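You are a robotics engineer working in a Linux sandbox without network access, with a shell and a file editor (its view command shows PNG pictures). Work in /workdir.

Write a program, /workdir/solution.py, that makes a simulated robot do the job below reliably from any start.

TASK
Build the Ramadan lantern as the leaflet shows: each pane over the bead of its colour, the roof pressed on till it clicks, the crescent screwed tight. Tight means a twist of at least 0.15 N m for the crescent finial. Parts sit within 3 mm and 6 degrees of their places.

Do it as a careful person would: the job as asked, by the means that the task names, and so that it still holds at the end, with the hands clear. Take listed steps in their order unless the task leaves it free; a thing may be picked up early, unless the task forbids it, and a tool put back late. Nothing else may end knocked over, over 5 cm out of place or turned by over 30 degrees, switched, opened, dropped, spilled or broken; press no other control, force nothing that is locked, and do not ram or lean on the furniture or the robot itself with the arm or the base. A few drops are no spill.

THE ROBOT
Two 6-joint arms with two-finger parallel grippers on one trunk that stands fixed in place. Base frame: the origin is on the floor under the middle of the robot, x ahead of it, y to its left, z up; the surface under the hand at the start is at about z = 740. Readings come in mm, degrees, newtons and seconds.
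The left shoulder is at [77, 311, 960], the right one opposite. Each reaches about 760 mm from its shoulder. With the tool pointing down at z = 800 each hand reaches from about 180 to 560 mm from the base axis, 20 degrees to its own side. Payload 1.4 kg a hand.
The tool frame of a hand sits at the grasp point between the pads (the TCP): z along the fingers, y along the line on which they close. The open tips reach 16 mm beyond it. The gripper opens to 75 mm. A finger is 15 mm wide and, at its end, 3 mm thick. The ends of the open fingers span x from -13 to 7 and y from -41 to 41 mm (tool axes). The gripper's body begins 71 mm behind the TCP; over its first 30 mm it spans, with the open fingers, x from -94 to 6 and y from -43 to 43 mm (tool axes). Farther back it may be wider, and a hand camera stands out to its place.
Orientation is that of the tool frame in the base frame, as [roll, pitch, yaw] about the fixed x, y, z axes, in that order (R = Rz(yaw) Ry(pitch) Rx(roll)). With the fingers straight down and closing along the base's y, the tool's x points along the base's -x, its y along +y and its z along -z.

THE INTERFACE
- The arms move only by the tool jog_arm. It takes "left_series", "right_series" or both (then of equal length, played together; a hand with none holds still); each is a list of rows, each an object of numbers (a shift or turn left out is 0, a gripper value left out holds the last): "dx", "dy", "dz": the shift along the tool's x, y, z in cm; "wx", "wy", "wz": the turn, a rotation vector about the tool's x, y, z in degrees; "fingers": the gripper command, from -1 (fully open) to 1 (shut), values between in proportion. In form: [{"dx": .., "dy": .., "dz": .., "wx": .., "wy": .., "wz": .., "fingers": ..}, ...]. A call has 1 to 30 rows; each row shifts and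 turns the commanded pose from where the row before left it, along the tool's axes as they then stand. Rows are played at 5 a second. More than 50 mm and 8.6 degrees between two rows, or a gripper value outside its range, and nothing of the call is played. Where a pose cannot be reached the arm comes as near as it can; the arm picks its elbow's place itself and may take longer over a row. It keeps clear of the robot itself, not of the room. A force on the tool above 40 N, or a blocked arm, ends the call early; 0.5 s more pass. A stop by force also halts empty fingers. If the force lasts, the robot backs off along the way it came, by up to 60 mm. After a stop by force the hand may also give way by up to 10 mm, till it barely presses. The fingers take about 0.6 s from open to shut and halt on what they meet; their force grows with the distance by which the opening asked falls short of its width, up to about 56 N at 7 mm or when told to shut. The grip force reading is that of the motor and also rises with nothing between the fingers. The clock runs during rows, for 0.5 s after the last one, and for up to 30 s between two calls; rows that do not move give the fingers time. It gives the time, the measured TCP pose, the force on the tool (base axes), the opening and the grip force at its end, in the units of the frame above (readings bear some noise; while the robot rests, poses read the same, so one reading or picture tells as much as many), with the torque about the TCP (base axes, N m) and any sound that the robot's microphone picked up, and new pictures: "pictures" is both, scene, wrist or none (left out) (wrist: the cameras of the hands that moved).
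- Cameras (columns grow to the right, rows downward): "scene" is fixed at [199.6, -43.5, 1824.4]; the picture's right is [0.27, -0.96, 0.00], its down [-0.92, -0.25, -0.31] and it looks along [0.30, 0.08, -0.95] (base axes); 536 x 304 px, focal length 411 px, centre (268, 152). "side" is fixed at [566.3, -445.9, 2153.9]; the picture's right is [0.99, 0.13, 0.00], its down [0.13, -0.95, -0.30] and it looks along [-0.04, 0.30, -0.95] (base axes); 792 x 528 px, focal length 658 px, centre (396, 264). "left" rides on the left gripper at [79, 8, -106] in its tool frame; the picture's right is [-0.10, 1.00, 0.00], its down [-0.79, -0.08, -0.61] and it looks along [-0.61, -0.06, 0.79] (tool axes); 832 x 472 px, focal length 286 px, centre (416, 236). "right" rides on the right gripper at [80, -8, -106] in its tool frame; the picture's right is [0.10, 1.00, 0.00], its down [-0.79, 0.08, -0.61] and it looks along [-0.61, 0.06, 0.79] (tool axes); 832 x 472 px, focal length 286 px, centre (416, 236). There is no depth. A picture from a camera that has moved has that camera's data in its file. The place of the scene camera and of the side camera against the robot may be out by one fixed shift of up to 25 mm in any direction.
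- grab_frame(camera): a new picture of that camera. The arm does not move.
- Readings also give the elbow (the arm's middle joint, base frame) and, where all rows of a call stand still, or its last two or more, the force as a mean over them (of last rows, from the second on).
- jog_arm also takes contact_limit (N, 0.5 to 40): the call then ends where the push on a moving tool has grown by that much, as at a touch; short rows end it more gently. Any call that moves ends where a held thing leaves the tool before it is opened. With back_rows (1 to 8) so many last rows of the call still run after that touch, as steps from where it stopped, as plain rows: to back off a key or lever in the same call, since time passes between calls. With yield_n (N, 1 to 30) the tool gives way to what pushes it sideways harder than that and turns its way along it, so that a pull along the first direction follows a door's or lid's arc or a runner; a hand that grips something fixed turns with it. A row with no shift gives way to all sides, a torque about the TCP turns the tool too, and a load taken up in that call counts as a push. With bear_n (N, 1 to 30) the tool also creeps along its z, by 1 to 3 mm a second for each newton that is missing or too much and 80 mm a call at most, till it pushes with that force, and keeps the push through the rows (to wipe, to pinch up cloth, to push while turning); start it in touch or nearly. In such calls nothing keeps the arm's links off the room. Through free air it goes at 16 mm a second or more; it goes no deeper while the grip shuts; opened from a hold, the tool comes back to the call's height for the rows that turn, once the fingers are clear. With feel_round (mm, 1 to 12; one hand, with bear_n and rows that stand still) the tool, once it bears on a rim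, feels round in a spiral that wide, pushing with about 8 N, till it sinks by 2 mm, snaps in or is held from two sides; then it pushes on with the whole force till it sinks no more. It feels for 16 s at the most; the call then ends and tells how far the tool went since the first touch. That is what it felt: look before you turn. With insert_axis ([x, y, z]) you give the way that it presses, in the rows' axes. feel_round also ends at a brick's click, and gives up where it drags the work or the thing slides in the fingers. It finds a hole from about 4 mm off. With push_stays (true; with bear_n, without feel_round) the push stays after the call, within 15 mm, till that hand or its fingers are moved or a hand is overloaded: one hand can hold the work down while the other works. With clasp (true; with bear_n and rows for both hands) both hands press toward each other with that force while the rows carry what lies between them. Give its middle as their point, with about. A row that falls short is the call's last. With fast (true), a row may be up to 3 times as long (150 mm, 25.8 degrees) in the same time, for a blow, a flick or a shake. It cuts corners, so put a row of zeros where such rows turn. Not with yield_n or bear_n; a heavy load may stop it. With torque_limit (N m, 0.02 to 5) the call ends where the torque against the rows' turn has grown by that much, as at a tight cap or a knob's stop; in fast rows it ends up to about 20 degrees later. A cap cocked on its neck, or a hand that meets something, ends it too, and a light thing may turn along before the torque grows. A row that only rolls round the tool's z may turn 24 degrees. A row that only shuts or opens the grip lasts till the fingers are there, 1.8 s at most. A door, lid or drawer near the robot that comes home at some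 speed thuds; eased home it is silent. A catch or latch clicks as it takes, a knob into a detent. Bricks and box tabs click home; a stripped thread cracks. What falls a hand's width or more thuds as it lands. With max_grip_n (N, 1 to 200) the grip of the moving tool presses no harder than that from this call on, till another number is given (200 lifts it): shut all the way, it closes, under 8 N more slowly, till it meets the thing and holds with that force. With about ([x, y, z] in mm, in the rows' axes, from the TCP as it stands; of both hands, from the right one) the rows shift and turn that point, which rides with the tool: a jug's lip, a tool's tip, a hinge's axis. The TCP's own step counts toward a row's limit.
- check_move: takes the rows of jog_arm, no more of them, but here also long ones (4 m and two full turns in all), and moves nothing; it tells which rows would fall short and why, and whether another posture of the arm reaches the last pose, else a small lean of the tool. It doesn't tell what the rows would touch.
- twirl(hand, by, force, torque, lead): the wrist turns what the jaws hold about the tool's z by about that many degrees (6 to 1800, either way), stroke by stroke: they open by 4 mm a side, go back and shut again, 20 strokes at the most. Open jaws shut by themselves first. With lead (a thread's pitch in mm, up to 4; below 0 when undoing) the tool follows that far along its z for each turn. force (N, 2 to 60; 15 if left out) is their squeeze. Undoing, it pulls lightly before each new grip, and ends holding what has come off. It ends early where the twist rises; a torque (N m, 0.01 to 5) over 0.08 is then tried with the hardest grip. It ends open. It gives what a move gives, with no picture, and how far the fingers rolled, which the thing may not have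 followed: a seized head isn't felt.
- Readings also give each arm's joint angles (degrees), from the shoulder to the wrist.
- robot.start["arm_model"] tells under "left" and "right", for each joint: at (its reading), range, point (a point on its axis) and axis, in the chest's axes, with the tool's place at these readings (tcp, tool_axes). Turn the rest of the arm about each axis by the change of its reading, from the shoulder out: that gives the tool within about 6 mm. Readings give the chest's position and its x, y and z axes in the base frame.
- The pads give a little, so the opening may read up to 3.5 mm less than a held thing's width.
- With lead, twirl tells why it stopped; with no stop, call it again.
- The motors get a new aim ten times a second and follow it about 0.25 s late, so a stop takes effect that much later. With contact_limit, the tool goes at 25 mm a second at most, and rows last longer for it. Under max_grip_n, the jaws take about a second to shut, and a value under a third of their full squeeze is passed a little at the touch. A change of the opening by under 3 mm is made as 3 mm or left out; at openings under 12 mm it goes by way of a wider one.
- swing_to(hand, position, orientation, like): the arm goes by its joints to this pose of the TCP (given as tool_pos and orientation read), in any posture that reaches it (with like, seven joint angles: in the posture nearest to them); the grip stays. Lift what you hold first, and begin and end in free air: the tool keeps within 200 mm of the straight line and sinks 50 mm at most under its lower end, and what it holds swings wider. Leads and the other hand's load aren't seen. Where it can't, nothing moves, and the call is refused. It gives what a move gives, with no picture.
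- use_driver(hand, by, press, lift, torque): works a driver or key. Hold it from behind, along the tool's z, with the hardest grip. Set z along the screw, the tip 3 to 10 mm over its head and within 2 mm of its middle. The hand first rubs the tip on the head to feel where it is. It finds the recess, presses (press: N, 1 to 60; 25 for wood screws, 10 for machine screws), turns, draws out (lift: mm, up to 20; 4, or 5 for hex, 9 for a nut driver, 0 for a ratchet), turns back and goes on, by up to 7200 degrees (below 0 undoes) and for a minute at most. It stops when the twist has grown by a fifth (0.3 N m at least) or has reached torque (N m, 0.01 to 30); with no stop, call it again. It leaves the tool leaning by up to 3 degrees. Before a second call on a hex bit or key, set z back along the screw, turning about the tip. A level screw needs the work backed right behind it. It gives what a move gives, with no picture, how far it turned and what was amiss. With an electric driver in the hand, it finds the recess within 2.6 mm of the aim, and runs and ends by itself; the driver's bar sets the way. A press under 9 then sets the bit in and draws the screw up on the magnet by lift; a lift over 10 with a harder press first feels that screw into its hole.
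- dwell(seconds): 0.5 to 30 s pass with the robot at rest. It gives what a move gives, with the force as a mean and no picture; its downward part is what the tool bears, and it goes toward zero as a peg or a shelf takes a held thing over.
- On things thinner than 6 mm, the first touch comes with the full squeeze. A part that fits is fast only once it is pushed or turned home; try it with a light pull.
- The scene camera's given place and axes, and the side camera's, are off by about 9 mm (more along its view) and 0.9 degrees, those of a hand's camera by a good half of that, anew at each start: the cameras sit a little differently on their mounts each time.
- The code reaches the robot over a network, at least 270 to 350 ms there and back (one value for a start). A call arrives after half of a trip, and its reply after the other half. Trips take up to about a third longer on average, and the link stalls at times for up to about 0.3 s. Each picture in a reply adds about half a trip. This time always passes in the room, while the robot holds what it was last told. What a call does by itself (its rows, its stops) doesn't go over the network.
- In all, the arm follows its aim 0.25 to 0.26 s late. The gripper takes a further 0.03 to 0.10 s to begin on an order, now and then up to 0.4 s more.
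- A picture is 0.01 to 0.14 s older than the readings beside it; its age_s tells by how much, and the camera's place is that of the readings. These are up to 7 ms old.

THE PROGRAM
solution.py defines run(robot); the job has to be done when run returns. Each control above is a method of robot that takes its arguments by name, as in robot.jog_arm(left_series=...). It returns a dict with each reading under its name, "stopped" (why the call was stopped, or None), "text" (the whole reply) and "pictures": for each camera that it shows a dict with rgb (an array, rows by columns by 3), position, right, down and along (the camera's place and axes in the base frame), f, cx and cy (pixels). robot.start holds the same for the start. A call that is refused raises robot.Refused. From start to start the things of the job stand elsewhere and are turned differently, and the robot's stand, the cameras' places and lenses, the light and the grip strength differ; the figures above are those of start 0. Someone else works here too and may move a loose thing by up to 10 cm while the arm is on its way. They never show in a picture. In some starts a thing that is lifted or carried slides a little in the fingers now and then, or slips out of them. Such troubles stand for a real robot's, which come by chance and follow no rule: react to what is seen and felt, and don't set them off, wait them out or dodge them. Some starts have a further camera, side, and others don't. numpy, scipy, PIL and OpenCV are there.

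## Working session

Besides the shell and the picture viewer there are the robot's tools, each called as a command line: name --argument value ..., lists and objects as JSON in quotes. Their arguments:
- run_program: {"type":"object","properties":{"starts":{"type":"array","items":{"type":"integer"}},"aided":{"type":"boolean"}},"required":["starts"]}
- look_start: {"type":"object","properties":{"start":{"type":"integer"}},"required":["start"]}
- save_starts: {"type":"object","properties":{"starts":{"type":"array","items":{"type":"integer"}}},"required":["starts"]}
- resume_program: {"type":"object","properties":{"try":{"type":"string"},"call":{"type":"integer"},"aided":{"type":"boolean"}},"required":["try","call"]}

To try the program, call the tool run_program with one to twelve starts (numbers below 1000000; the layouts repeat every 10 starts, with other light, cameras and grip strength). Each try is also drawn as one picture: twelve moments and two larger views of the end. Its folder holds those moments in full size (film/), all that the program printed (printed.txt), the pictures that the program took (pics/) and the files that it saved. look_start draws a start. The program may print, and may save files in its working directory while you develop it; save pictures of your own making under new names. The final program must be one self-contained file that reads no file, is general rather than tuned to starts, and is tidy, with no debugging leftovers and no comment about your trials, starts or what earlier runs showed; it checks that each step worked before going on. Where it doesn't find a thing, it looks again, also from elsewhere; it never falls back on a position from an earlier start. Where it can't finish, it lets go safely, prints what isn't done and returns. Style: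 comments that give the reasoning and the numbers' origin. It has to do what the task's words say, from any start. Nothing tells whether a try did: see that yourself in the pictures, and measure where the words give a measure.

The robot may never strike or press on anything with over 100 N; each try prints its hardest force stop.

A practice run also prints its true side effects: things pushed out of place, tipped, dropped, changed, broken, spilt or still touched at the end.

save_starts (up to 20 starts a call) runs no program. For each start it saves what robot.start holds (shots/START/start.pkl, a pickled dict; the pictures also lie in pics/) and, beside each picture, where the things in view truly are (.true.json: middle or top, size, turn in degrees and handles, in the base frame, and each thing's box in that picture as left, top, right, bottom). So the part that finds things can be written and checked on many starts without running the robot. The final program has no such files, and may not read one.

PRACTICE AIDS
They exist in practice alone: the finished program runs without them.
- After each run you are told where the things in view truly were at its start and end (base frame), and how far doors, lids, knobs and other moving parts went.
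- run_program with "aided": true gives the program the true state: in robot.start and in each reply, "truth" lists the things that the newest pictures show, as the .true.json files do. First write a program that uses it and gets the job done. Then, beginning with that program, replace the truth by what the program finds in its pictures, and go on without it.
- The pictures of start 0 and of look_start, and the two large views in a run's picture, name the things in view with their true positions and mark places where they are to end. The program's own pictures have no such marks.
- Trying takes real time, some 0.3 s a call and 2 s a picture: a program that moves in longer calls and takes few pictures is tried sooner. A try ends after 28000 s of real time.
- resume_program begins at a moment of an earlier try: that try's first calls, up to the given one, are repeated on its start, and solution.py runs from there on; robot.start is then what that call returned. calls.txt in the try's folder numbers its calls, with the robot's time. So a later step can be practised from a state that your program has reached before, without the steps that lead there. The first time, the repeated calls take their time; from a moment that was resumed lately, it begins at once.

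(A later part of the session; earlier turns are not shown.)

```bash
cd /workdir/runs; for s in 140 143; do echo "== $s"; awk '/===== roof/{f=1} f' 032_start$s/out.txt | grep -v -E "held|press" | cut -c1-130 | sed -n '9,32p'; done; grep -h -A3 "roof.*down\|down" 027_start120/out.txt | tail -22 | grep -v press | cut -c1-130 | head -12
```

```text
== 140
#257 grip -0.21 46.8 [-1.11  0.34  0.05]
#258 turn 19.45 0
#259 aside 140.97 [-81.04  39.14   3.  ]
#260 lantern 0.83 246 [317.5 4.0 741.7 | yaw -21.7 tilt 0.4]
#260 aside 129.2 [ 41.1  -50.36  20.  ]
#261 lantern 0.8 195 [318.8 1.4 739.6 | yaw -21.7 tilt 0.4]
#262 follow 0.88 92 [317.4 3.2 740.5 | yaw -21.9 tilt 0.1]
#262 enter 15.8 [-1.21 -0.75 23.8  -0.08  0.37 -0.17]
#263 follow 0.88 93 [317.3 3.0 740.9 | yaw -21.8 tilt 0.1]
#263 enter 7.16 [ 0.81 -0.42 15.16 -0.04 -0.08 -0.05]
#271 sunk 0.35 [-0.09 -0.74 -4.65]
#272 follow 0.89 92 [317.6 2.6 740.7 | yaw -21.9 tilt 0.1]
#272 enter -4.43 [-0.14 -0.16  3.57 -0.4   1.16  0.23]
#275 down 3.29 [ 0.14 -0.29  3.29 -0.51  1.36  0.21]
#281 TEXT heard: snap
#286 lantern 0.0 0 
#287 lantern 0.93 23 [319.5 3.1 739.8 | yaw -21.5 tilt 0.4]
#288 lantern 0.89 13 [324.0 6.5 743.6 | yaw -22.2 tilt 2.4]
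#289 lantern 0.55 421 [321.1 2.5 737.0 | yaw -22.3 tilt 0.8]
#290 lantern 0.43 276 [316.0 -4.8 750.3 | yaw -21.9 tilt 1.4]
#291 lantern 0.56 458 [319.1 2.4 737.6 | yaw -22.2 tilt 0.6]
#292 lantern 0.52 330 [319.3 -0.8 736.6 | yaw -22.0 tilt 0.3]
#293 lantern 0.35 55 [325.9 3.3 727.1 | yaw -23.3 tilt 2.2]
#294 lantern 0.63 429 [320.4 0.6 735.6 | yaw -22.4 tilt 0.2]
== 143
#262 plan 69.2 165.0 [ 1.13  0.29 -0.27 -0.05 -0.    0.1 ]
#270 grip -0.23 46.5 [ 0.18  0.08 -0.27]
#271 turn 19.97 0
#272 aside 103.2 [-63.65  13.15  20.  ]
#273 lantern 0.91 158 [305.7 12.3 741.5 | yaw -21.7 tilt 0.2]
#273 aside 69.97 [ 42.7  -79.23   3.  ]
#274 lantern 0.93 165 [306.1 11.9 739.9 | yaw -21.8 tilt 0.1]
#275 follow 0.99 33 [305.5 12.1 740.2 | yaw -21.9 tilt 0.2]
#275 enter 19.66 [ 2.62  1.73 27.66  0.44  0.22  0.12]
#276 follow 0.99 31 [306.3 11.5 740.4 | yaw -22.0 tilt 0.2]
#276 enter 3.1 [ 1.98  2.05 11.1   0.53 -0.19  0.11]
#285 sunk 1.26 [ 0.26  0.4  -3.74]
#286 follow 1.0 29 [306.0 11.3 740.3 | yaw -22.0 tilt 0.1]
#286 enter -3.63 [ 0.    0.21  4.37  1.6  -0.69  0.33]
#289 down 4.19 [ 0.93 -0.98  4.18  1.8  -0.75  0.53]
#294 TEXT heard: snap
#299 lantern 0.0 0 
#300 lantern 0.0 0 
#301 lantern 0.0 0 
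#302 lantern 0.63 456 [308.2 10.9 740.4 | yaw -22.6 tilt 1.0]
#303 lantern 0.42 214 [309.5 12.2 735.8 | yaw -22.0 tilt 1.9]
#304 lantern 0.67 454 [307.3 12.0 738.3 | yaw -21.6 tilt 1.1]
roof: it is not in its place; trying again
#307 spot roof 0.81 76 [469.7 -157.7 801.2 | yaw 12.4 tilt 113.5]
#219 inspect 0.93 35 (1.0, array([ 0.  , -0.43, -1.31,  0.75, -0.01, -0.51]))
#219 took 70.15 4.46 414.3
--
#246 down 0.7 [-0.77 -0.58  0.7   0.17  0.93  0.24]
#249 lantern 0.9 376 [307.6 8.2 738.5 | yaw -21.7 tilt 0.4]
#249 inspect 0.9 41 (1.0, array([-0.  ,  0.  ,  1.23,  0.36, -0.05, -1.04]))
#249 took 86.04 4.3 470.5
--
#297 down 3.72 [-0.02  0.18  3.72  0.46  1.92 -1.32]
--
#331 down -0.36 [ 0.44 -0.56 -0.36  0.31  0.44  0.14]
#334 lantern 0.88 316 [319.0 8.4 740.7 | yaw -23.5 tilt 0.6]
```

```bash
cd /workdir/dev; diff <(sed -n '/def inspect/,/def /p' src_v3/e_job.py) <(sed -n '/def inspect/,/def /p' src/e_job.py) | head -50; python - <<'E'
import cv2,numpy as np
ims=[cv2.resize(cv2.imread(f'/workdir/runs/032_start140/v{n}_right.png'),None,fx=.6,fy=.6) for n in (286,287,289)]
cv2.imwrite('/workdir/pics/m.png',np.hstack(ims))
E
```

```text
1c1
<     def inspect(self, part, seat):
---
>     def inspect(self, part, seat, azimuth=0.0):
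3c3
<         middle, before = apply(self.frame @ seat, part.shape.middle), self.lantern
---
>         middle = apply(self.frame @ seat, part.shape.middle)
5,7c5
<         azimuth = 0.6 * facing if part.fence else 0
<         if part is not FINIAL_PART:  # which is still to be turned
<             self.lantern = before.joined(part.shape, seat, edges=part in (ROOF_PART, DOME_PART))
---
>         azimuth += 0.6 * facing if part.fence else 0
10c8,11
<             frame = self.find_lantern(view, self.frame).pose if view else None
---
>             if view is None:
>                 continue
>             view.blockers.append((part.shape, self.frame @ seat))
>             frame = self.find_lantern(view, self.frame).pose
13c14
<             view.blockers.append((before, frame))
---
>             view.blockers[-1] = (self.lantern, frame)
15,16c16,18
<             fit = best_fit(view.fit(part.shape, frame @ higher(seat, rise) @ rz(yaw), 3, (1, 1, 4, 1, 1, 2 + 2 * len(yaws)))
<                            for rise in (0, -6, 6, 14, 24) for yaw in yaws)
---
>             fits = [view.fit(part.shape, frame @ higher(seat, rise) @ rz(yaw), 3, (1, 1, 4, 1, 1, 2 + 2 * len(yaws)))
>                     for rise in (0, -6, 6, 14, 24, *range(34, 85 * (part.fence > 0), 10)) for yaw in yaws]
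>             fit = best_fit(fits)
21d22
<         self.lantern = before
25,26c26
<     @contextlib.contextmanager
<     def retrying(self, what):
---
>     def seated(self, part, seat):
```

View /workdir/pics/m.png

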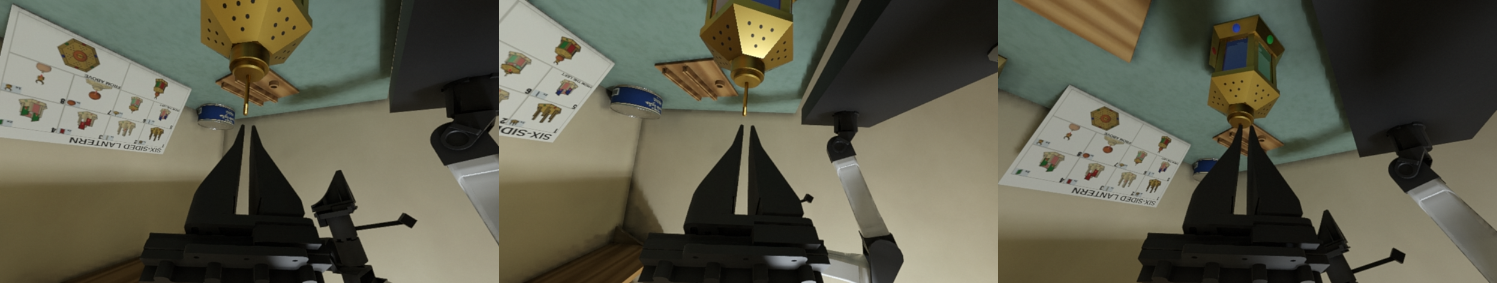

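```bash
cd /workdir/runs; echo == 141; grep -v -E "held|press|wick|errors" 032_start141/out.txt | cut -c1-110 | sed -n '1,34p'; echo == 144;  grep -v -E "held|press|wick|errors" 032_start144/out.txt | cut -c1-110 | sed -n '4,14p'; echo == 149; grep -v -E "press|wick|errors" 032_start149/out.txt | awk '/STOP/{f=1} f' | cut -c1-130 | sed -n '1,32p'
```

```text
== 141
#3 lantern 0.9 528 [540.8 -2.7 711.8 | yaw 18.0 tilt 5.3]
#4 lantern 0.9 568 [541.6 3.1 723.7 | yaw 17.8 tilt 5.1]
#5 lantern 0.92 580 [583.9 26.0 746.8 | yaw 18.2 tilt 1.8]
#6 lantern 0.91 451 [578.6 30.1 739.2 | yaw 20.8 tilt 0.3]
#6 merit 6.78
#7 follow 0.24 367 [578.0 31.3 739.0 | yaw 22.9 tilt 1.0]
#7 lantern 0.91 451 [590.6 126.5 740.2 | yaw 22.6 tilt 0.1]
bringing the frame near: the lantern is not where it was; trying again
#9 lantern 0.43 497 [608.3 147.0 737.0 | yaw 23.0 tilt 1.1]
#10 lantern 0.9 558 [591.2 128.2 740.6 | yaw 22.4 tilt 0.0]
#10 merit -6.25
#11 follow 0.37 420 [597.1 134.9 735.1 | yaw 21.3 tilt 0.4]
#11 lantern 0.41 425 [600.3 137.6 733.3 | yaw 20.6 tilt 0.4]
#12 lantern 0.88 536 [593.9 132.8 746.3 | yaw 22.7 tilt 0.6]
bringing the frame near: the lantern is not where it was; trying again
#14 lantern 0.88 513 [592.5 127.6 740.2 | yaw 22.3 tilt 0.0]
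#14 merit -6.69
#15 follow 0.38 407 [597.0 133.3 733.4 | yaw 20.6 tilt 0.4]
#15 lantern 0.4 414 [598.4 134.0 732.5 | yaw 21.4 tilt 1.0]
#16 lantern 0.89 528 [595.9 134.8 750.4 | yaw 22.7 tilt 1.0]
bringing the frame near: the lantern is not where it was; trying again
#18 lantern 0.87 523 [591.3 129.3 740.6 | yaw 22.6 tilt 0.1]
#18 merit -6.39
#19 follow 0.35 405 [593.0 133.9 739.4 | yaw 21.7 tilt 0.8]
#19 lantern 0.39 431 [592.2 134.4 739.7 | yaw 20.4 tilt 0.3]
#20 lantern 0.89 546 [590.4 129.7 741.7 | yaw 22.7 tilt 0.2]
bringing the frame near: the lantern is not where it was; trying again
#22 lantern 0.87 510 [590.3 129.6 740.1 | yaw 22.7 tilt 0.2]
#23 lantern 0.92 503 [589.7 128.2 741.3 | yaw 22.3 tilt 0.2]
#24 lantern 0.89 599 [592.4 126.8 740.8 | yaw 22.2 tilt 0.1]
#25 lantern 0.89 525 [589.2 128.4 739.4 | yaw 22.7 tilt 0.2]
#27 lantern 0.77 532 [569.4 116.4 737.1 | yaw 23.0 tilt 1.9]
#28 lantern 0.77 434 [572.6 130.8 740.4 | yaw 23.1 tilt 0.5]
#29 lantern 0.76 608 [576.1 133.6 739.5 | yaw 24.2 tilt 0.3]
== 144
#6 lantern 0.7 557 [513.1 -10.3 738.8 | yaw -30.6 tilt 0.3]
#6 merit 7.77
#7 follow 0.15 344 [511.0 -7.2 740.0 | yaw -30.3 tilt 0.5]
#7 lantern 0.72 462 [482.4 45.0 742.0 | yaw -29.4 tilt 0.4]
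bringing the frame near: the lantern is not where it was; trying again
#9 lantern 0.66 511 [482.7 43.7 741.3 | yaw -29.6 tilt 0.1]
#9 merit 8.4
#10 follow 0.71 486 [481.1 46.8 741.0 | yaw -29.1 tilt 0.4]
#18 lantern 0.7 558 [313.2 12.1 741.9 | yaw -23.0 tilt 0.5]
#19 lantern 0.73 544 [308.4 10.6 740.1 | yaw -22.6 tilt 1.2]
#20 lantern 0.72 561 [309.7 9.6 739.8 | yaw -23.4 tilt 1.0]
== 149
#220 STOP stopped in row 19 (left hand): the held thing left the tool; the commanded pose is now the measured one
blue pane: stopped in row 19 (left hand): the held thing left the tool; the commanded pose is now the measured one; trying again
#224 spot blue pane 0.97 128 [496.6 149.5 743.8 | yaw -70.1 tilt 89.8]
#225 spot blue pane 0.98 128 [403.4 112.9 738.6 | yaw 110.4 tilt 89.5]
#225 neighbours []
#225 plan 36.5 100.0 [-62.73  23.98  14.8   -3.04  22.32 -44.29]
#226 spot blue pane 0.97 128 [495.9 146.2 739.5 | yaw -70.3 tilt 88.6]
#226 plan 33.39 100.0 [3.96 1.79 0.69 0.44 2.35 0.6 ]
#227 spot blue pane 0.94 128 [496.6 147.2 739.8 | yaw -70.2 tilt 88.6]
#227 plan 33.19 100.0 [-2.98 -2.01 -0.69  0.44 -0.58 -0.36]
#240 grip 8.76 51.5 [-14.98   0.65  12.58]
#241 turn 6.06 0
#242 held 0.92 113 True [ 1.33 -0.24  3.03  0.29 -2.43  0.16]
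#242 aside -24.07 [23.65 32.26  3.  ]
#243 held 0.92 113 True [ 1.32 -0.25  2.99  0.32 -2.39  0.17]
#243 lantern 0.0 0 
#243 aside -24.07 [ 4.36 39.76  3.  ]
#244 held 0.9 113 True [ 1.48 -0.21  2.96  0.29 -2.58  0.15]
#244 lantern 0.0 0 
#245 held 0.93 112 True [ 1.87 -0.35  2.28 -0.24 -2.68  0.08]
#245 lantern 0.9 355 [315.4 6.3 736.7 | yaw -20.5 tilt 0.4]
blue pane: the lantern is not where it was; trying again
#247 turn 8.98 0
#248 held 0.92 113 True [ 1.51 -0.3   2.94  0.06 -2.63  0.09]
#248 aside -24.07 [ 13.02 -37.82   3.  ]
#249 held 0.94 113 True [ 1.7  -0.35  2.99 -0.16 -2.94  0.07]
#249 lantern 0.0 0 
#249 aside -24.07 [-13.02  37.82   3.  ]
#250 held 0.93 112 True [ 1.71 -0.29  2.85  0.14 -2.92  0.15]
#250 lantern 0.0 0 
#251 held 0.94 112 True [ 1.9  -0.39  2.36 -0.27 -2.67  0.09]
#251 lantern 0.89 358 [314.9 6.3 736.6 | yaw -20.5 tilt 0.5]
```

```bash
cd /workdir/dev; ls; wc -l src/*; cat src/a_geometry.py src/b_shapes.py
```

```text
Troof.pkl
Ts.pkl
Ts2.pkl
a1.py
a2.py
a3.py
a4.py
a5.py
base.py
build.sh
cal1.py
crop.py
e1.py
ed.py
ex1.py
ex2.py
ex3.py
ex4.py
ex5.py
f1.py
f10.py
f11.py
f12.py
f13.py
f2.py
f3.py
f4.py
f5.py
f6.py
f7.py
f8.py
f9.py
fin.pkl
finger.pkl
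g1.py
g2.py
g3.py
g4.py
g5.py
geo2.py
geo_dome.py
geo_fin.py
geo_finger.py
geo_finger2.py
geo_frame.py
geo_roof.py
h1.py
h10.py
h11.py
h2.py
h3.py
h4.py
h5.py
h6.py
h7.py
h8.py
h9.py
kin.py
lib.py
mont.py
ov.py
src
src_v1
src_v2
src_v3
src_v4
t1.py
tools.py
vis0.py
x_collect.py
x_d1.py
x_drop.py
x_five.py
x_four.py
x_full.py
x_one.py
x_res.py
x_six.py
x_st.py
x_step.py
x_survey.py
x_three.py
x_two.py
  114 src/a_geometry.py
  256 src/b_shapes.py
  218 src/c_vision.py
  320 src/d_arm.py
  831 src/e_job.py
 1739 total
"""Builds the Ramadan lantern in the leaflet's order: candle, panes, roof, dome, crescent.

The arms are soft and their readings are some degrees off, while the fits are a millimetre or two.
So every part is measured by fitting its edges to a wrist picture, both where it lies and again in
the fingers, and is then moved against the lantern as that same picture shows it.

Lengths are in mm, angles in degrees, forces in N. A pose is a 4 x 4 matrix in the base frame.
"""
import contextlib
import copy
import itertools
import math
from collections import namedtuple
from dataclasses import dataclass

import cv2
import numpy as np
from scipy.optimize import least_squares
from scipy.spatial import ConvexHull

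TABLE = 740.0  # the top's height, from the task
UP, ZERO = np.array([0.0, 0.0, 1.0]), np.zeros(3)


class Failed(Exception):
    """A try did not work; another one may."""


class Lost(Exception):
    """A step cannot be done."""


# ---------------------------------------------------------------- geometry

def norm(v):
    return float(np.linalg.norm(v))


def unit(v):
    return np.asarray(v, float) / norm(v)


def clamp(cosine):
    return min(1.0, max(-1.0, cosine))


def shift(*p):
    T = np.eye(4)
    T[:len(p), 3] = p
    return T


def turn(*rotation_vector):
    T = np.eye(4)
    T[:3, :3] = cv2.Rodrigues(np.radians(np.array(rotation_vector, float)))[0]
    return T


def rx(a):
    return turn(a, 0, 0)


def ry(a):
    return turn(0, a, 0)


def rz(a):
    return turn(0, 0, a)


def axes(x, y, z, origin):
    T = np.eye(4)
    T[:3] = np.transpose([x, y, z, origin])
    return T


def inverse(T):
    return axes(*T[:3, :3], -T[:3, :3].T @ T[:3, 3])


def apply(T, points):
    return np.asarray(points, float) @ T[:3, :3].T + T[:3, 3]


def step(x):
    """The pose for a shift and a rotation vector; the inverse of amounts()."""
    return shift(*x[:3]) @ turn(*x[3:])


def amounts(T):
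    return np.r_[T[:3, 3], np.degrees(cv2.Rodrigues(T[:3, :3].copy())[0].ravel())]


def heading(v):
    return math.degrees(math.atan2(v[1], v[0]))


def angle(a, b):
    return math.degrees(math.acos(clamp(unit(a) @ unit(b))))


def wrap(a, period=360):
    return (a + period / 2) % period - period / 2


def swing(a, b):
    """The least turn that takes direction a to direction b."""
    across = np.cross(a, b)
    return turn(*across * angle(a, b) / max(norm(across), 1e-9))


def about(point, T):
    """The turn T made about a point."""
    return shift(*point) @ T @ shift(*-np.asarray(point))


# ---------------------------------------------------------------- shapes

GLASS = ('red', 'green', 'blue')  # in the leaflet's order
PAINTS = (*GLASS, 'brass', 'copper', 'wax')


class Shape:
    """A rigid thing: points along its edges, spots of known colour, and the convex solids that can hide them."""

    def __init__(self, name, height):
        self.name = name
        self.middle = np.array([0, 0, height / 2])
        self.marks = np.zeros((0, 5, 3))
        self.limbs = np.zeros((0, 7))  # radius, height, slope and tone of a turned surface
        self.spots = np.zeros((0, 4))  # a point on the surface and its place in PAINTS
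        self.solids = []

    def mark(self, point, direction, facing=(ZERO, ZERO), tone=ZERO):
        """An edge point. It shows only from the side of both facing normals.

        tone, where it is known, is how the colour changes across the edge toward its right-hand side.
        """
        self.marks = np.r_[self.marks, [[point, unit(direction), tone, *facing]]]

    def line(self, a, b, count, T=np.eye(4)):
        a, b = apply(T, [a, b])
        for f in (np.arange(count) + 0.5) / count:
            self.mark(a + f * (b - a), b - a)

    def circle(self, radius, z, count, T=np.eye(4)):
        for a in np.arange(count) * 360 / count:
            self.mark(apply(T @ rz(a), [radius, 0, z]), (T @ rz(a))[:3, 1])

    def plate_edge(self, point, outward, half, tone=ZERO):
        """A point on the outline of a plate in the x-z plane: its near corner, or the far one where the wall shows."""
        for face in (np.array([0, 1.0, 0]), np.array([0, -1.0, 0])):
            for wall in (1, -1):
                self.mark(point - wall * half * face, np.cross(outward, face), (face, wall * outward), tone)

    def paint(self, name, points, around=1):
        """Spots of one colour, repeated so many times round the axis."""
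        for a in np.arange(around) * 360 / around:
            self.spots = np.r_[self.spots, np.c_[apply(rz(a), points), [PAINTS.index(name)] * len(points)]]

    def solid(self, corners, T=np.eye(4)):
        planes = ConvexHull(apply(T, corners)).equations
        self.solids.append(planes[np.unique(planes.round(3), axis=0, return_index=True)[1]])

    def box(self, xs, ys, zs):
        self.solid([(x, y, z) for x in xs for y in ys for z in zs])

    def turned(self, profile, count, tone=ZERO):
        """A convex body of revolution from (radius, height) pairs; its outline depends on the eye."""
        for a, b in zip(np.array(profile, float), np.array(profile[1:], float)):
            along = [[*(a + f * (b - a)), *unit(b - a), *tone] for f in (np.arange(count) + 0.5) / count]
            self.limbs = np.r_[self.limbs, along]
        self.solid([apply(rz(a), [r, 0, z]) for a in range(0, 360, 20) for r, z in profile])

    def joined(self, other, T, edges):
        """This shape with another one fixed to it at T; a turned surface has to stand on the axis."""
        s = copy.copy(self)
        s.solids = self.solids + [planes @ inverse(T) for planes in other.solids]
        s.spots = np.r_[self.spots, np.c_[apply(T, other.spots[:, :3]), other.spots[:, 3]]]
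        if edges:
            marks = other.marks.copy()
            marks[:, 0], marks[:, [1, 3, 4]] = apply(T, marks[:, 0]), marks[:, [1, 3, 4]] @ T[:3, :3].T
            s.marks, s.limbs = np.r_[s.marks, marks], np.r_[s.limbs, other.limbs + [0, T[2, 3], 0, 0, 0, 0, 0]]
        return s

    def points(self):
        """Points along all edges, and on the axis of the turned surfaces."""
        return np.r_[self.marks[:, 0], np.outer(self.limbs[:, 1], UP)]

    def gaps(self, points):
        """About how far each point lies outside the solids."""
        return np.min([(points @ planes[:, :3].T + planes[:, 3]).max(1) for planes in self.solids], axis=0)

    def edges(self, eye):
        """Point, direction and tone of each edge point that faces an eye given in the thing's own axes."""
        facing = np.einsum('nkj,nj->nk', self.marks[:, 3:], eye - self.marks[:, 0]).min(1) >= 0
        found = [self.marks[facing, :3]]
        r, z, dr, dz = self.limbs.T[:4]
        grazing = (r + dr / dz * (eye[2] - z)) / max(norm(eye[:2]), 1e-6)
        r, z, dr, dz, tone, grazing = (v[abs(grazing) < 1] for v in (r, z, dr, dz, self.limbs[:, 4:], grazing))
        for side in (1, -1):
            a = math.atan2(eye[1], eye[0]) + side * np.arccos(grazing)
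            c, s = np.cos(a), np.sin(a)
            found.append(np.c_[r * c, r * s, z, dr * c, dr * s, dz, -side * tone].reshape(-1, 3, 3))
        return np.concatenate(found)

    def hides(self, eye, points, grow):
        """Which points lie behind the solids, these being grown by so much."""
        hidden = np.zeros(len(points), bool)
        for planes in self.solids:
            rate = (points - eye) @ planes[:, :3].T + 1e-9
            cross = (grow - planes[:, :3] @ eye - planes[:, 3]) / rate
            enter = np.where(rate < 0, cross, 0).max(1)
            hidden |= enter < np.minimum(np.where(rate > 0, cross, 1).min(1), 1)
        return hidden


# All sizes below were measured on the parts. Each part's origin is the middle of its underside.
# The six faces of the frame and of the roof look along y, turned by multiples of 60 degrees.
HEX = math.tan(math.pi / 6)  # half a side for each mm of apothem
FLOOR, POST_TOP, PANE_APOTHEM = 24.0, 128.0, 52.0
PANE_HEIGHT, CANDLE_HEIGHT, DOME_HEIGHT = 102.0, 86.0, 42.0
ROOF_STEP, STUD_TIP = 61.3, 112.0
# Heights in the lantern. The crescent's nut drops 8 onto the stud and is then screwed down by 6.
ROOF_SEAT, DOME_SEAT, FINIAL_START, FINIAL_SEAT, NUT_GRIP = 120.0, 176.0, 224.0, 218.0, 237.0
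# Changes of colour in View.tones (brightness, redness, yellowness): onto brass, onto wax, and from brass onto glass.
BRASS_TONE, WAX_TONE = unit([0, 0.25, 1]), unit([1, 0, -0.5])
GLASS_TONES = {'red': unit([0, 1, -0.3]), 'green': unit([0, -1, -0.2]), 'blue': unit([0, -0.1, -1])}


def frame_shape():
    s = Shape('frame', POST_TOP)
    s.solid([apply(rz(60 * k), [a * HEX, a, z]) for k in range(6) for a, z in ((75, 0), (75, 6), (60, FLOOR))])
    for k in range(6):
        face = rz(60 * k)
        for a, z, count in ((75, 0, 14), (75, 6, 14), (60, FLOOR, 10)):
            s.line([-a * HEX, a, z], [a * HEX, a, z], count, face)
        s.line([75 * HEX, 75, 6], [60 * HEX, 60, FLOOR], 4, face)
        s.line([57 * HEX, 57, FLOOR], [57 * HEX, 57, POST_TOP], 14, face)
        for side in (1, -1):
            # A post holds a pane between two lips, whose tops slope inward to lead it in.
            for back, groove in ((57, 54.5), (47, 49.5)):
                lip = ((back, FLOOR), (back, POST_TOP), (0.8 * back + 0.2 * groove, POST_TOP),
                       (groove, POST_TOP - 6), (groove, FLOOR))
                s.solid([(side * x, a, z) for a, z in lip for x in (21, a * HEX)], face)
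                s.line([side * 21, back, FLOOR], [side * 21, back, POST_TOP], 14, face)
                s.line([side * 21, back, POST_TOP], [side * back * HEX, back, POST_TOP], 4, face)
            s.solid([(side * x, a, z) for a in (49.5, 54.5) for x, z in
                     ((26.5, FLOOR), (26.5, POST_TOP - 6), (a * HEX, FLOOR), (a * HEX, POST_TOP))], face)
    s.turned([(14.3, FLOOR), (14.3, 46)], 4)
    for radius, z in ((14.3, FLOOR), (14.3, 46), (12.4, 46)):
        s.circle(radius, z, 16)
    s.paint('brass', [(-22, 68, 15), (22, 68, 15), (0, 32, FLOOR), (25, 57, 60), (-25, 57, 100)], 6)
    return s


def bead(colour):
    """The bead on the frame's slope under the first face."""
    s = Shape(colour + ' bead', 0)
    s.paint(colour, [(x, 74 + y, 19 - y) for x in (-2, 2) for y in (-1.5, 1.5)])
    return s


def roof_shape():
    s = Shape('roof', STUD_TIP)
    s.solid([apply(rz(60 * k), [a * HEX, a, z]) for k in range(6) for a, z in ((61, 0), (61, 10.7), (23.2, 38.7))])
    for k in range(6):
        face = rz(60 * k)
        for z in (0, 10.7):
            s.line([-61 * HEX, 61, z], [61 * HEX, 61, z], 16, face)
        s.line([61 * HEX, 61, 0], [61 * HEX, 61, 10.7], 2, face)
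        s.line([61 * HEX, 61, 10.7], [23.2 * HEX, 23.2, 38.7], 12, face)
        for a, z, row in ((50.7, 18.5, (-14, 0, 14)), (41.8, 25.1, (-7, 7)), (33.8, 31.1, (0,))):
            for x in row:
                s.circle(1.7, 0, 4, face @ shift(x, a, z) @ rx(-36.5))
    for radius, low, high in ((23.1, 38.7, 56), (19, 56, ROOF_STEP)):
        s.turned([(radius, low), (radius, high)], 4)
        s.circle(radius, high, 24)
    s.turned([(2.4, ROOF_STEP), (2.4, STUD_TIP - 1)], 14)
    s.paint('brass', [(-22, 56, 15), (22, 56, 15), (0, 28, 36), (0, 23.1, 48)], 6)
    return s


def dome_shape():
    s = Shape('dome', DOME_HEIGHT)
    s.turned([(23.8, 0), (26.9, 5), (27.7, 13), (28, 20.4), (24.2, 28), (17.6, 35), (8.8, DOME_HEIGHT)], 4)
    for radius, z, count in ((23.8, 0, 36), (28, 20.4, 40), (3.5, DOME_HEIGHT, 14)):
        s.circle(radius, z, count)
    s.paint('copper', [(27.7, 0, 12), (24.2, 0, 28), (14, 0, 38)], 10)
    return s


def finial_shape():
    s = Shape('finial', 54)
    s.turned([(12.2, 0), (12.2, 15)], 8)
    s.turned([(12.2, 15), (6.7, 20)], 3)
    s.turned([(6.7, 20), (2.9, 25)], 3)
    s.circle(12.2, 0, 28)
    s.circle(12.2, 15, 28)
    # The crescent is a plate in the x-z plane, bounded by an outer and an inner arc.
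    for radius, z, reach, outward in ((16, 39.6, 130, 1), (12.15, 44.3, 100, -1)):
        for a in np.radians(np.linspace(-reach, reach, 22)):
            ray = np.array([math.sin(a), 0, -math.cos(a)])
            s.plate_edge(radius * ray + z * UP, outward * ray, 1.6)
    s.paint('brass', [(12.2, 0, 4), (12.2, 0, 11), (8, 0, 19)], 6)
    s.paint('brass', [(0, 0, 28), (6, 0, 29), (11, 0, 33)], 2)
    return s


def pane_shape(colour, hidden=0.0):
    """A pane in its brass rim, 4 wide and 4 thick; hidden is how much of its foot a rack covers."""
    s = Shape(colour + ' pane', PANE_HEIGHT)
    borders = [(np.array([x, 0, z]), unit([x, 0, 0])) for x in (-26, 26) for z in np.linspace(hidden + 6, 96, 18)]
    for z, outward in ((PANE_HEIGHT, UP), (0, -UP))[:1 if hidden else 2]:
        borders += [(np.array([x, 0, z]), outward) for x in np.linspace(-20, 20, 14)]
    for point, outward in borders:
        s.plate_edge(point, outward, 2, BRASS_TONE)
        for face in (np.array([0, 1.0, 0]), np.array([0, -1.0, 0])):
            for wall, depth in ((1, 2.0), (-1, 1.2)):  # the glass ends at the rim's corner, or at the foot of its wall
                s.mark(point - 3.9 * outward + depth * face, np.cross(outward, face), (face, wall * outward), GLASS_TONES[colour])
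    s.box((-26, 26), (-1.2, 1.2), (0, PANE_HEIGHT))
    s.paint(colour, [(x, 1.7, z) for x in (-17, 0, 17) for z in np.linspace(hidden + 10, 93, 5)], 2)
    return s


def candle_shape(hidden=0.0):
    s = Shape('candle', CANDLE_HEIGHT)
    s.turned([(10, hidden), (10, CANDLE_HEIGHT - 2)], 24, WAX_TONE)
    s.circle(10, CANDLE_HEIGHT - 2, 28)
    s.paint('wax', [(10, 0, z) for z in np.linspace(hidden + 8, 78, 5)], 6)
    if not hidden:
        s.circle(10, 0, 24)
    return s


def wick_shape():
    s = Shape('wick', CANDLE_HEIGHT)
    s.turned([(0.8, CANDLE_HEIGHT + 1), (0.8, CANDLE_HEIGHT + 6)], 12)
    s.solids = candle_shape().solids
    return s


def hand_shape(width):
    """The fingers' outlines as the hand's own camera sees them, and what of the hand blocks its view."""
    s = Shape('hand', 0)
    outline = ((-37.3, 0, -30), (-7.6, 0, 14.2), (5.6, 0, 15), (5.6, 2.7, 15), (8.1, 5.9, -14.8), (9.8, 18.7, -50))
    for side in (1, -1):
        finger = np.diag([1.0, side, 1, 1]) @ shift(0, width / 2)
        for a, b, count in zip(outline, outline[1:], (14, 4, 2, 10, 12)):
            s.line(a, b, count, finger)
        s.solid([*outline, (-7.6, 2.7, 14.2), (-64, 0, -70), (11, 0, -70), (11, 22, -70)], finger)
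    s.box((-94, 12), (-60, 60), (-170, -64))
    return s


def body_shape():
    """What stands behind the fingers: the gripper's body as the task gives it, the wrist, and the camera on its rod."""
    s = Shape('body', 0)
    s.box((-94, 8), (-45, 45), (-101, -71))
    s.box((-80, -10), (-35, 35), (-220, -101))
    s.box((-10, 80), (-14, 14), (-135, -105))
    s.box((66, 104), (-24, 24), (-135, -92))
    return s


BODY = body_shape()
FRAME, ROOF, DOME, FINIAL = frame_shape(), roof_shape(), dome_shape(), finial_shape()
CANDLE, HELD_UP_CANDLE, WICK = candle_shape(), candle_shape(20), wick_shape()
PANES = {colour: pane_shape(colour) for colour in GLASS}
RACKED_PANES = {colour: pane_shape(colour, 20) for colour in GLASS}
```

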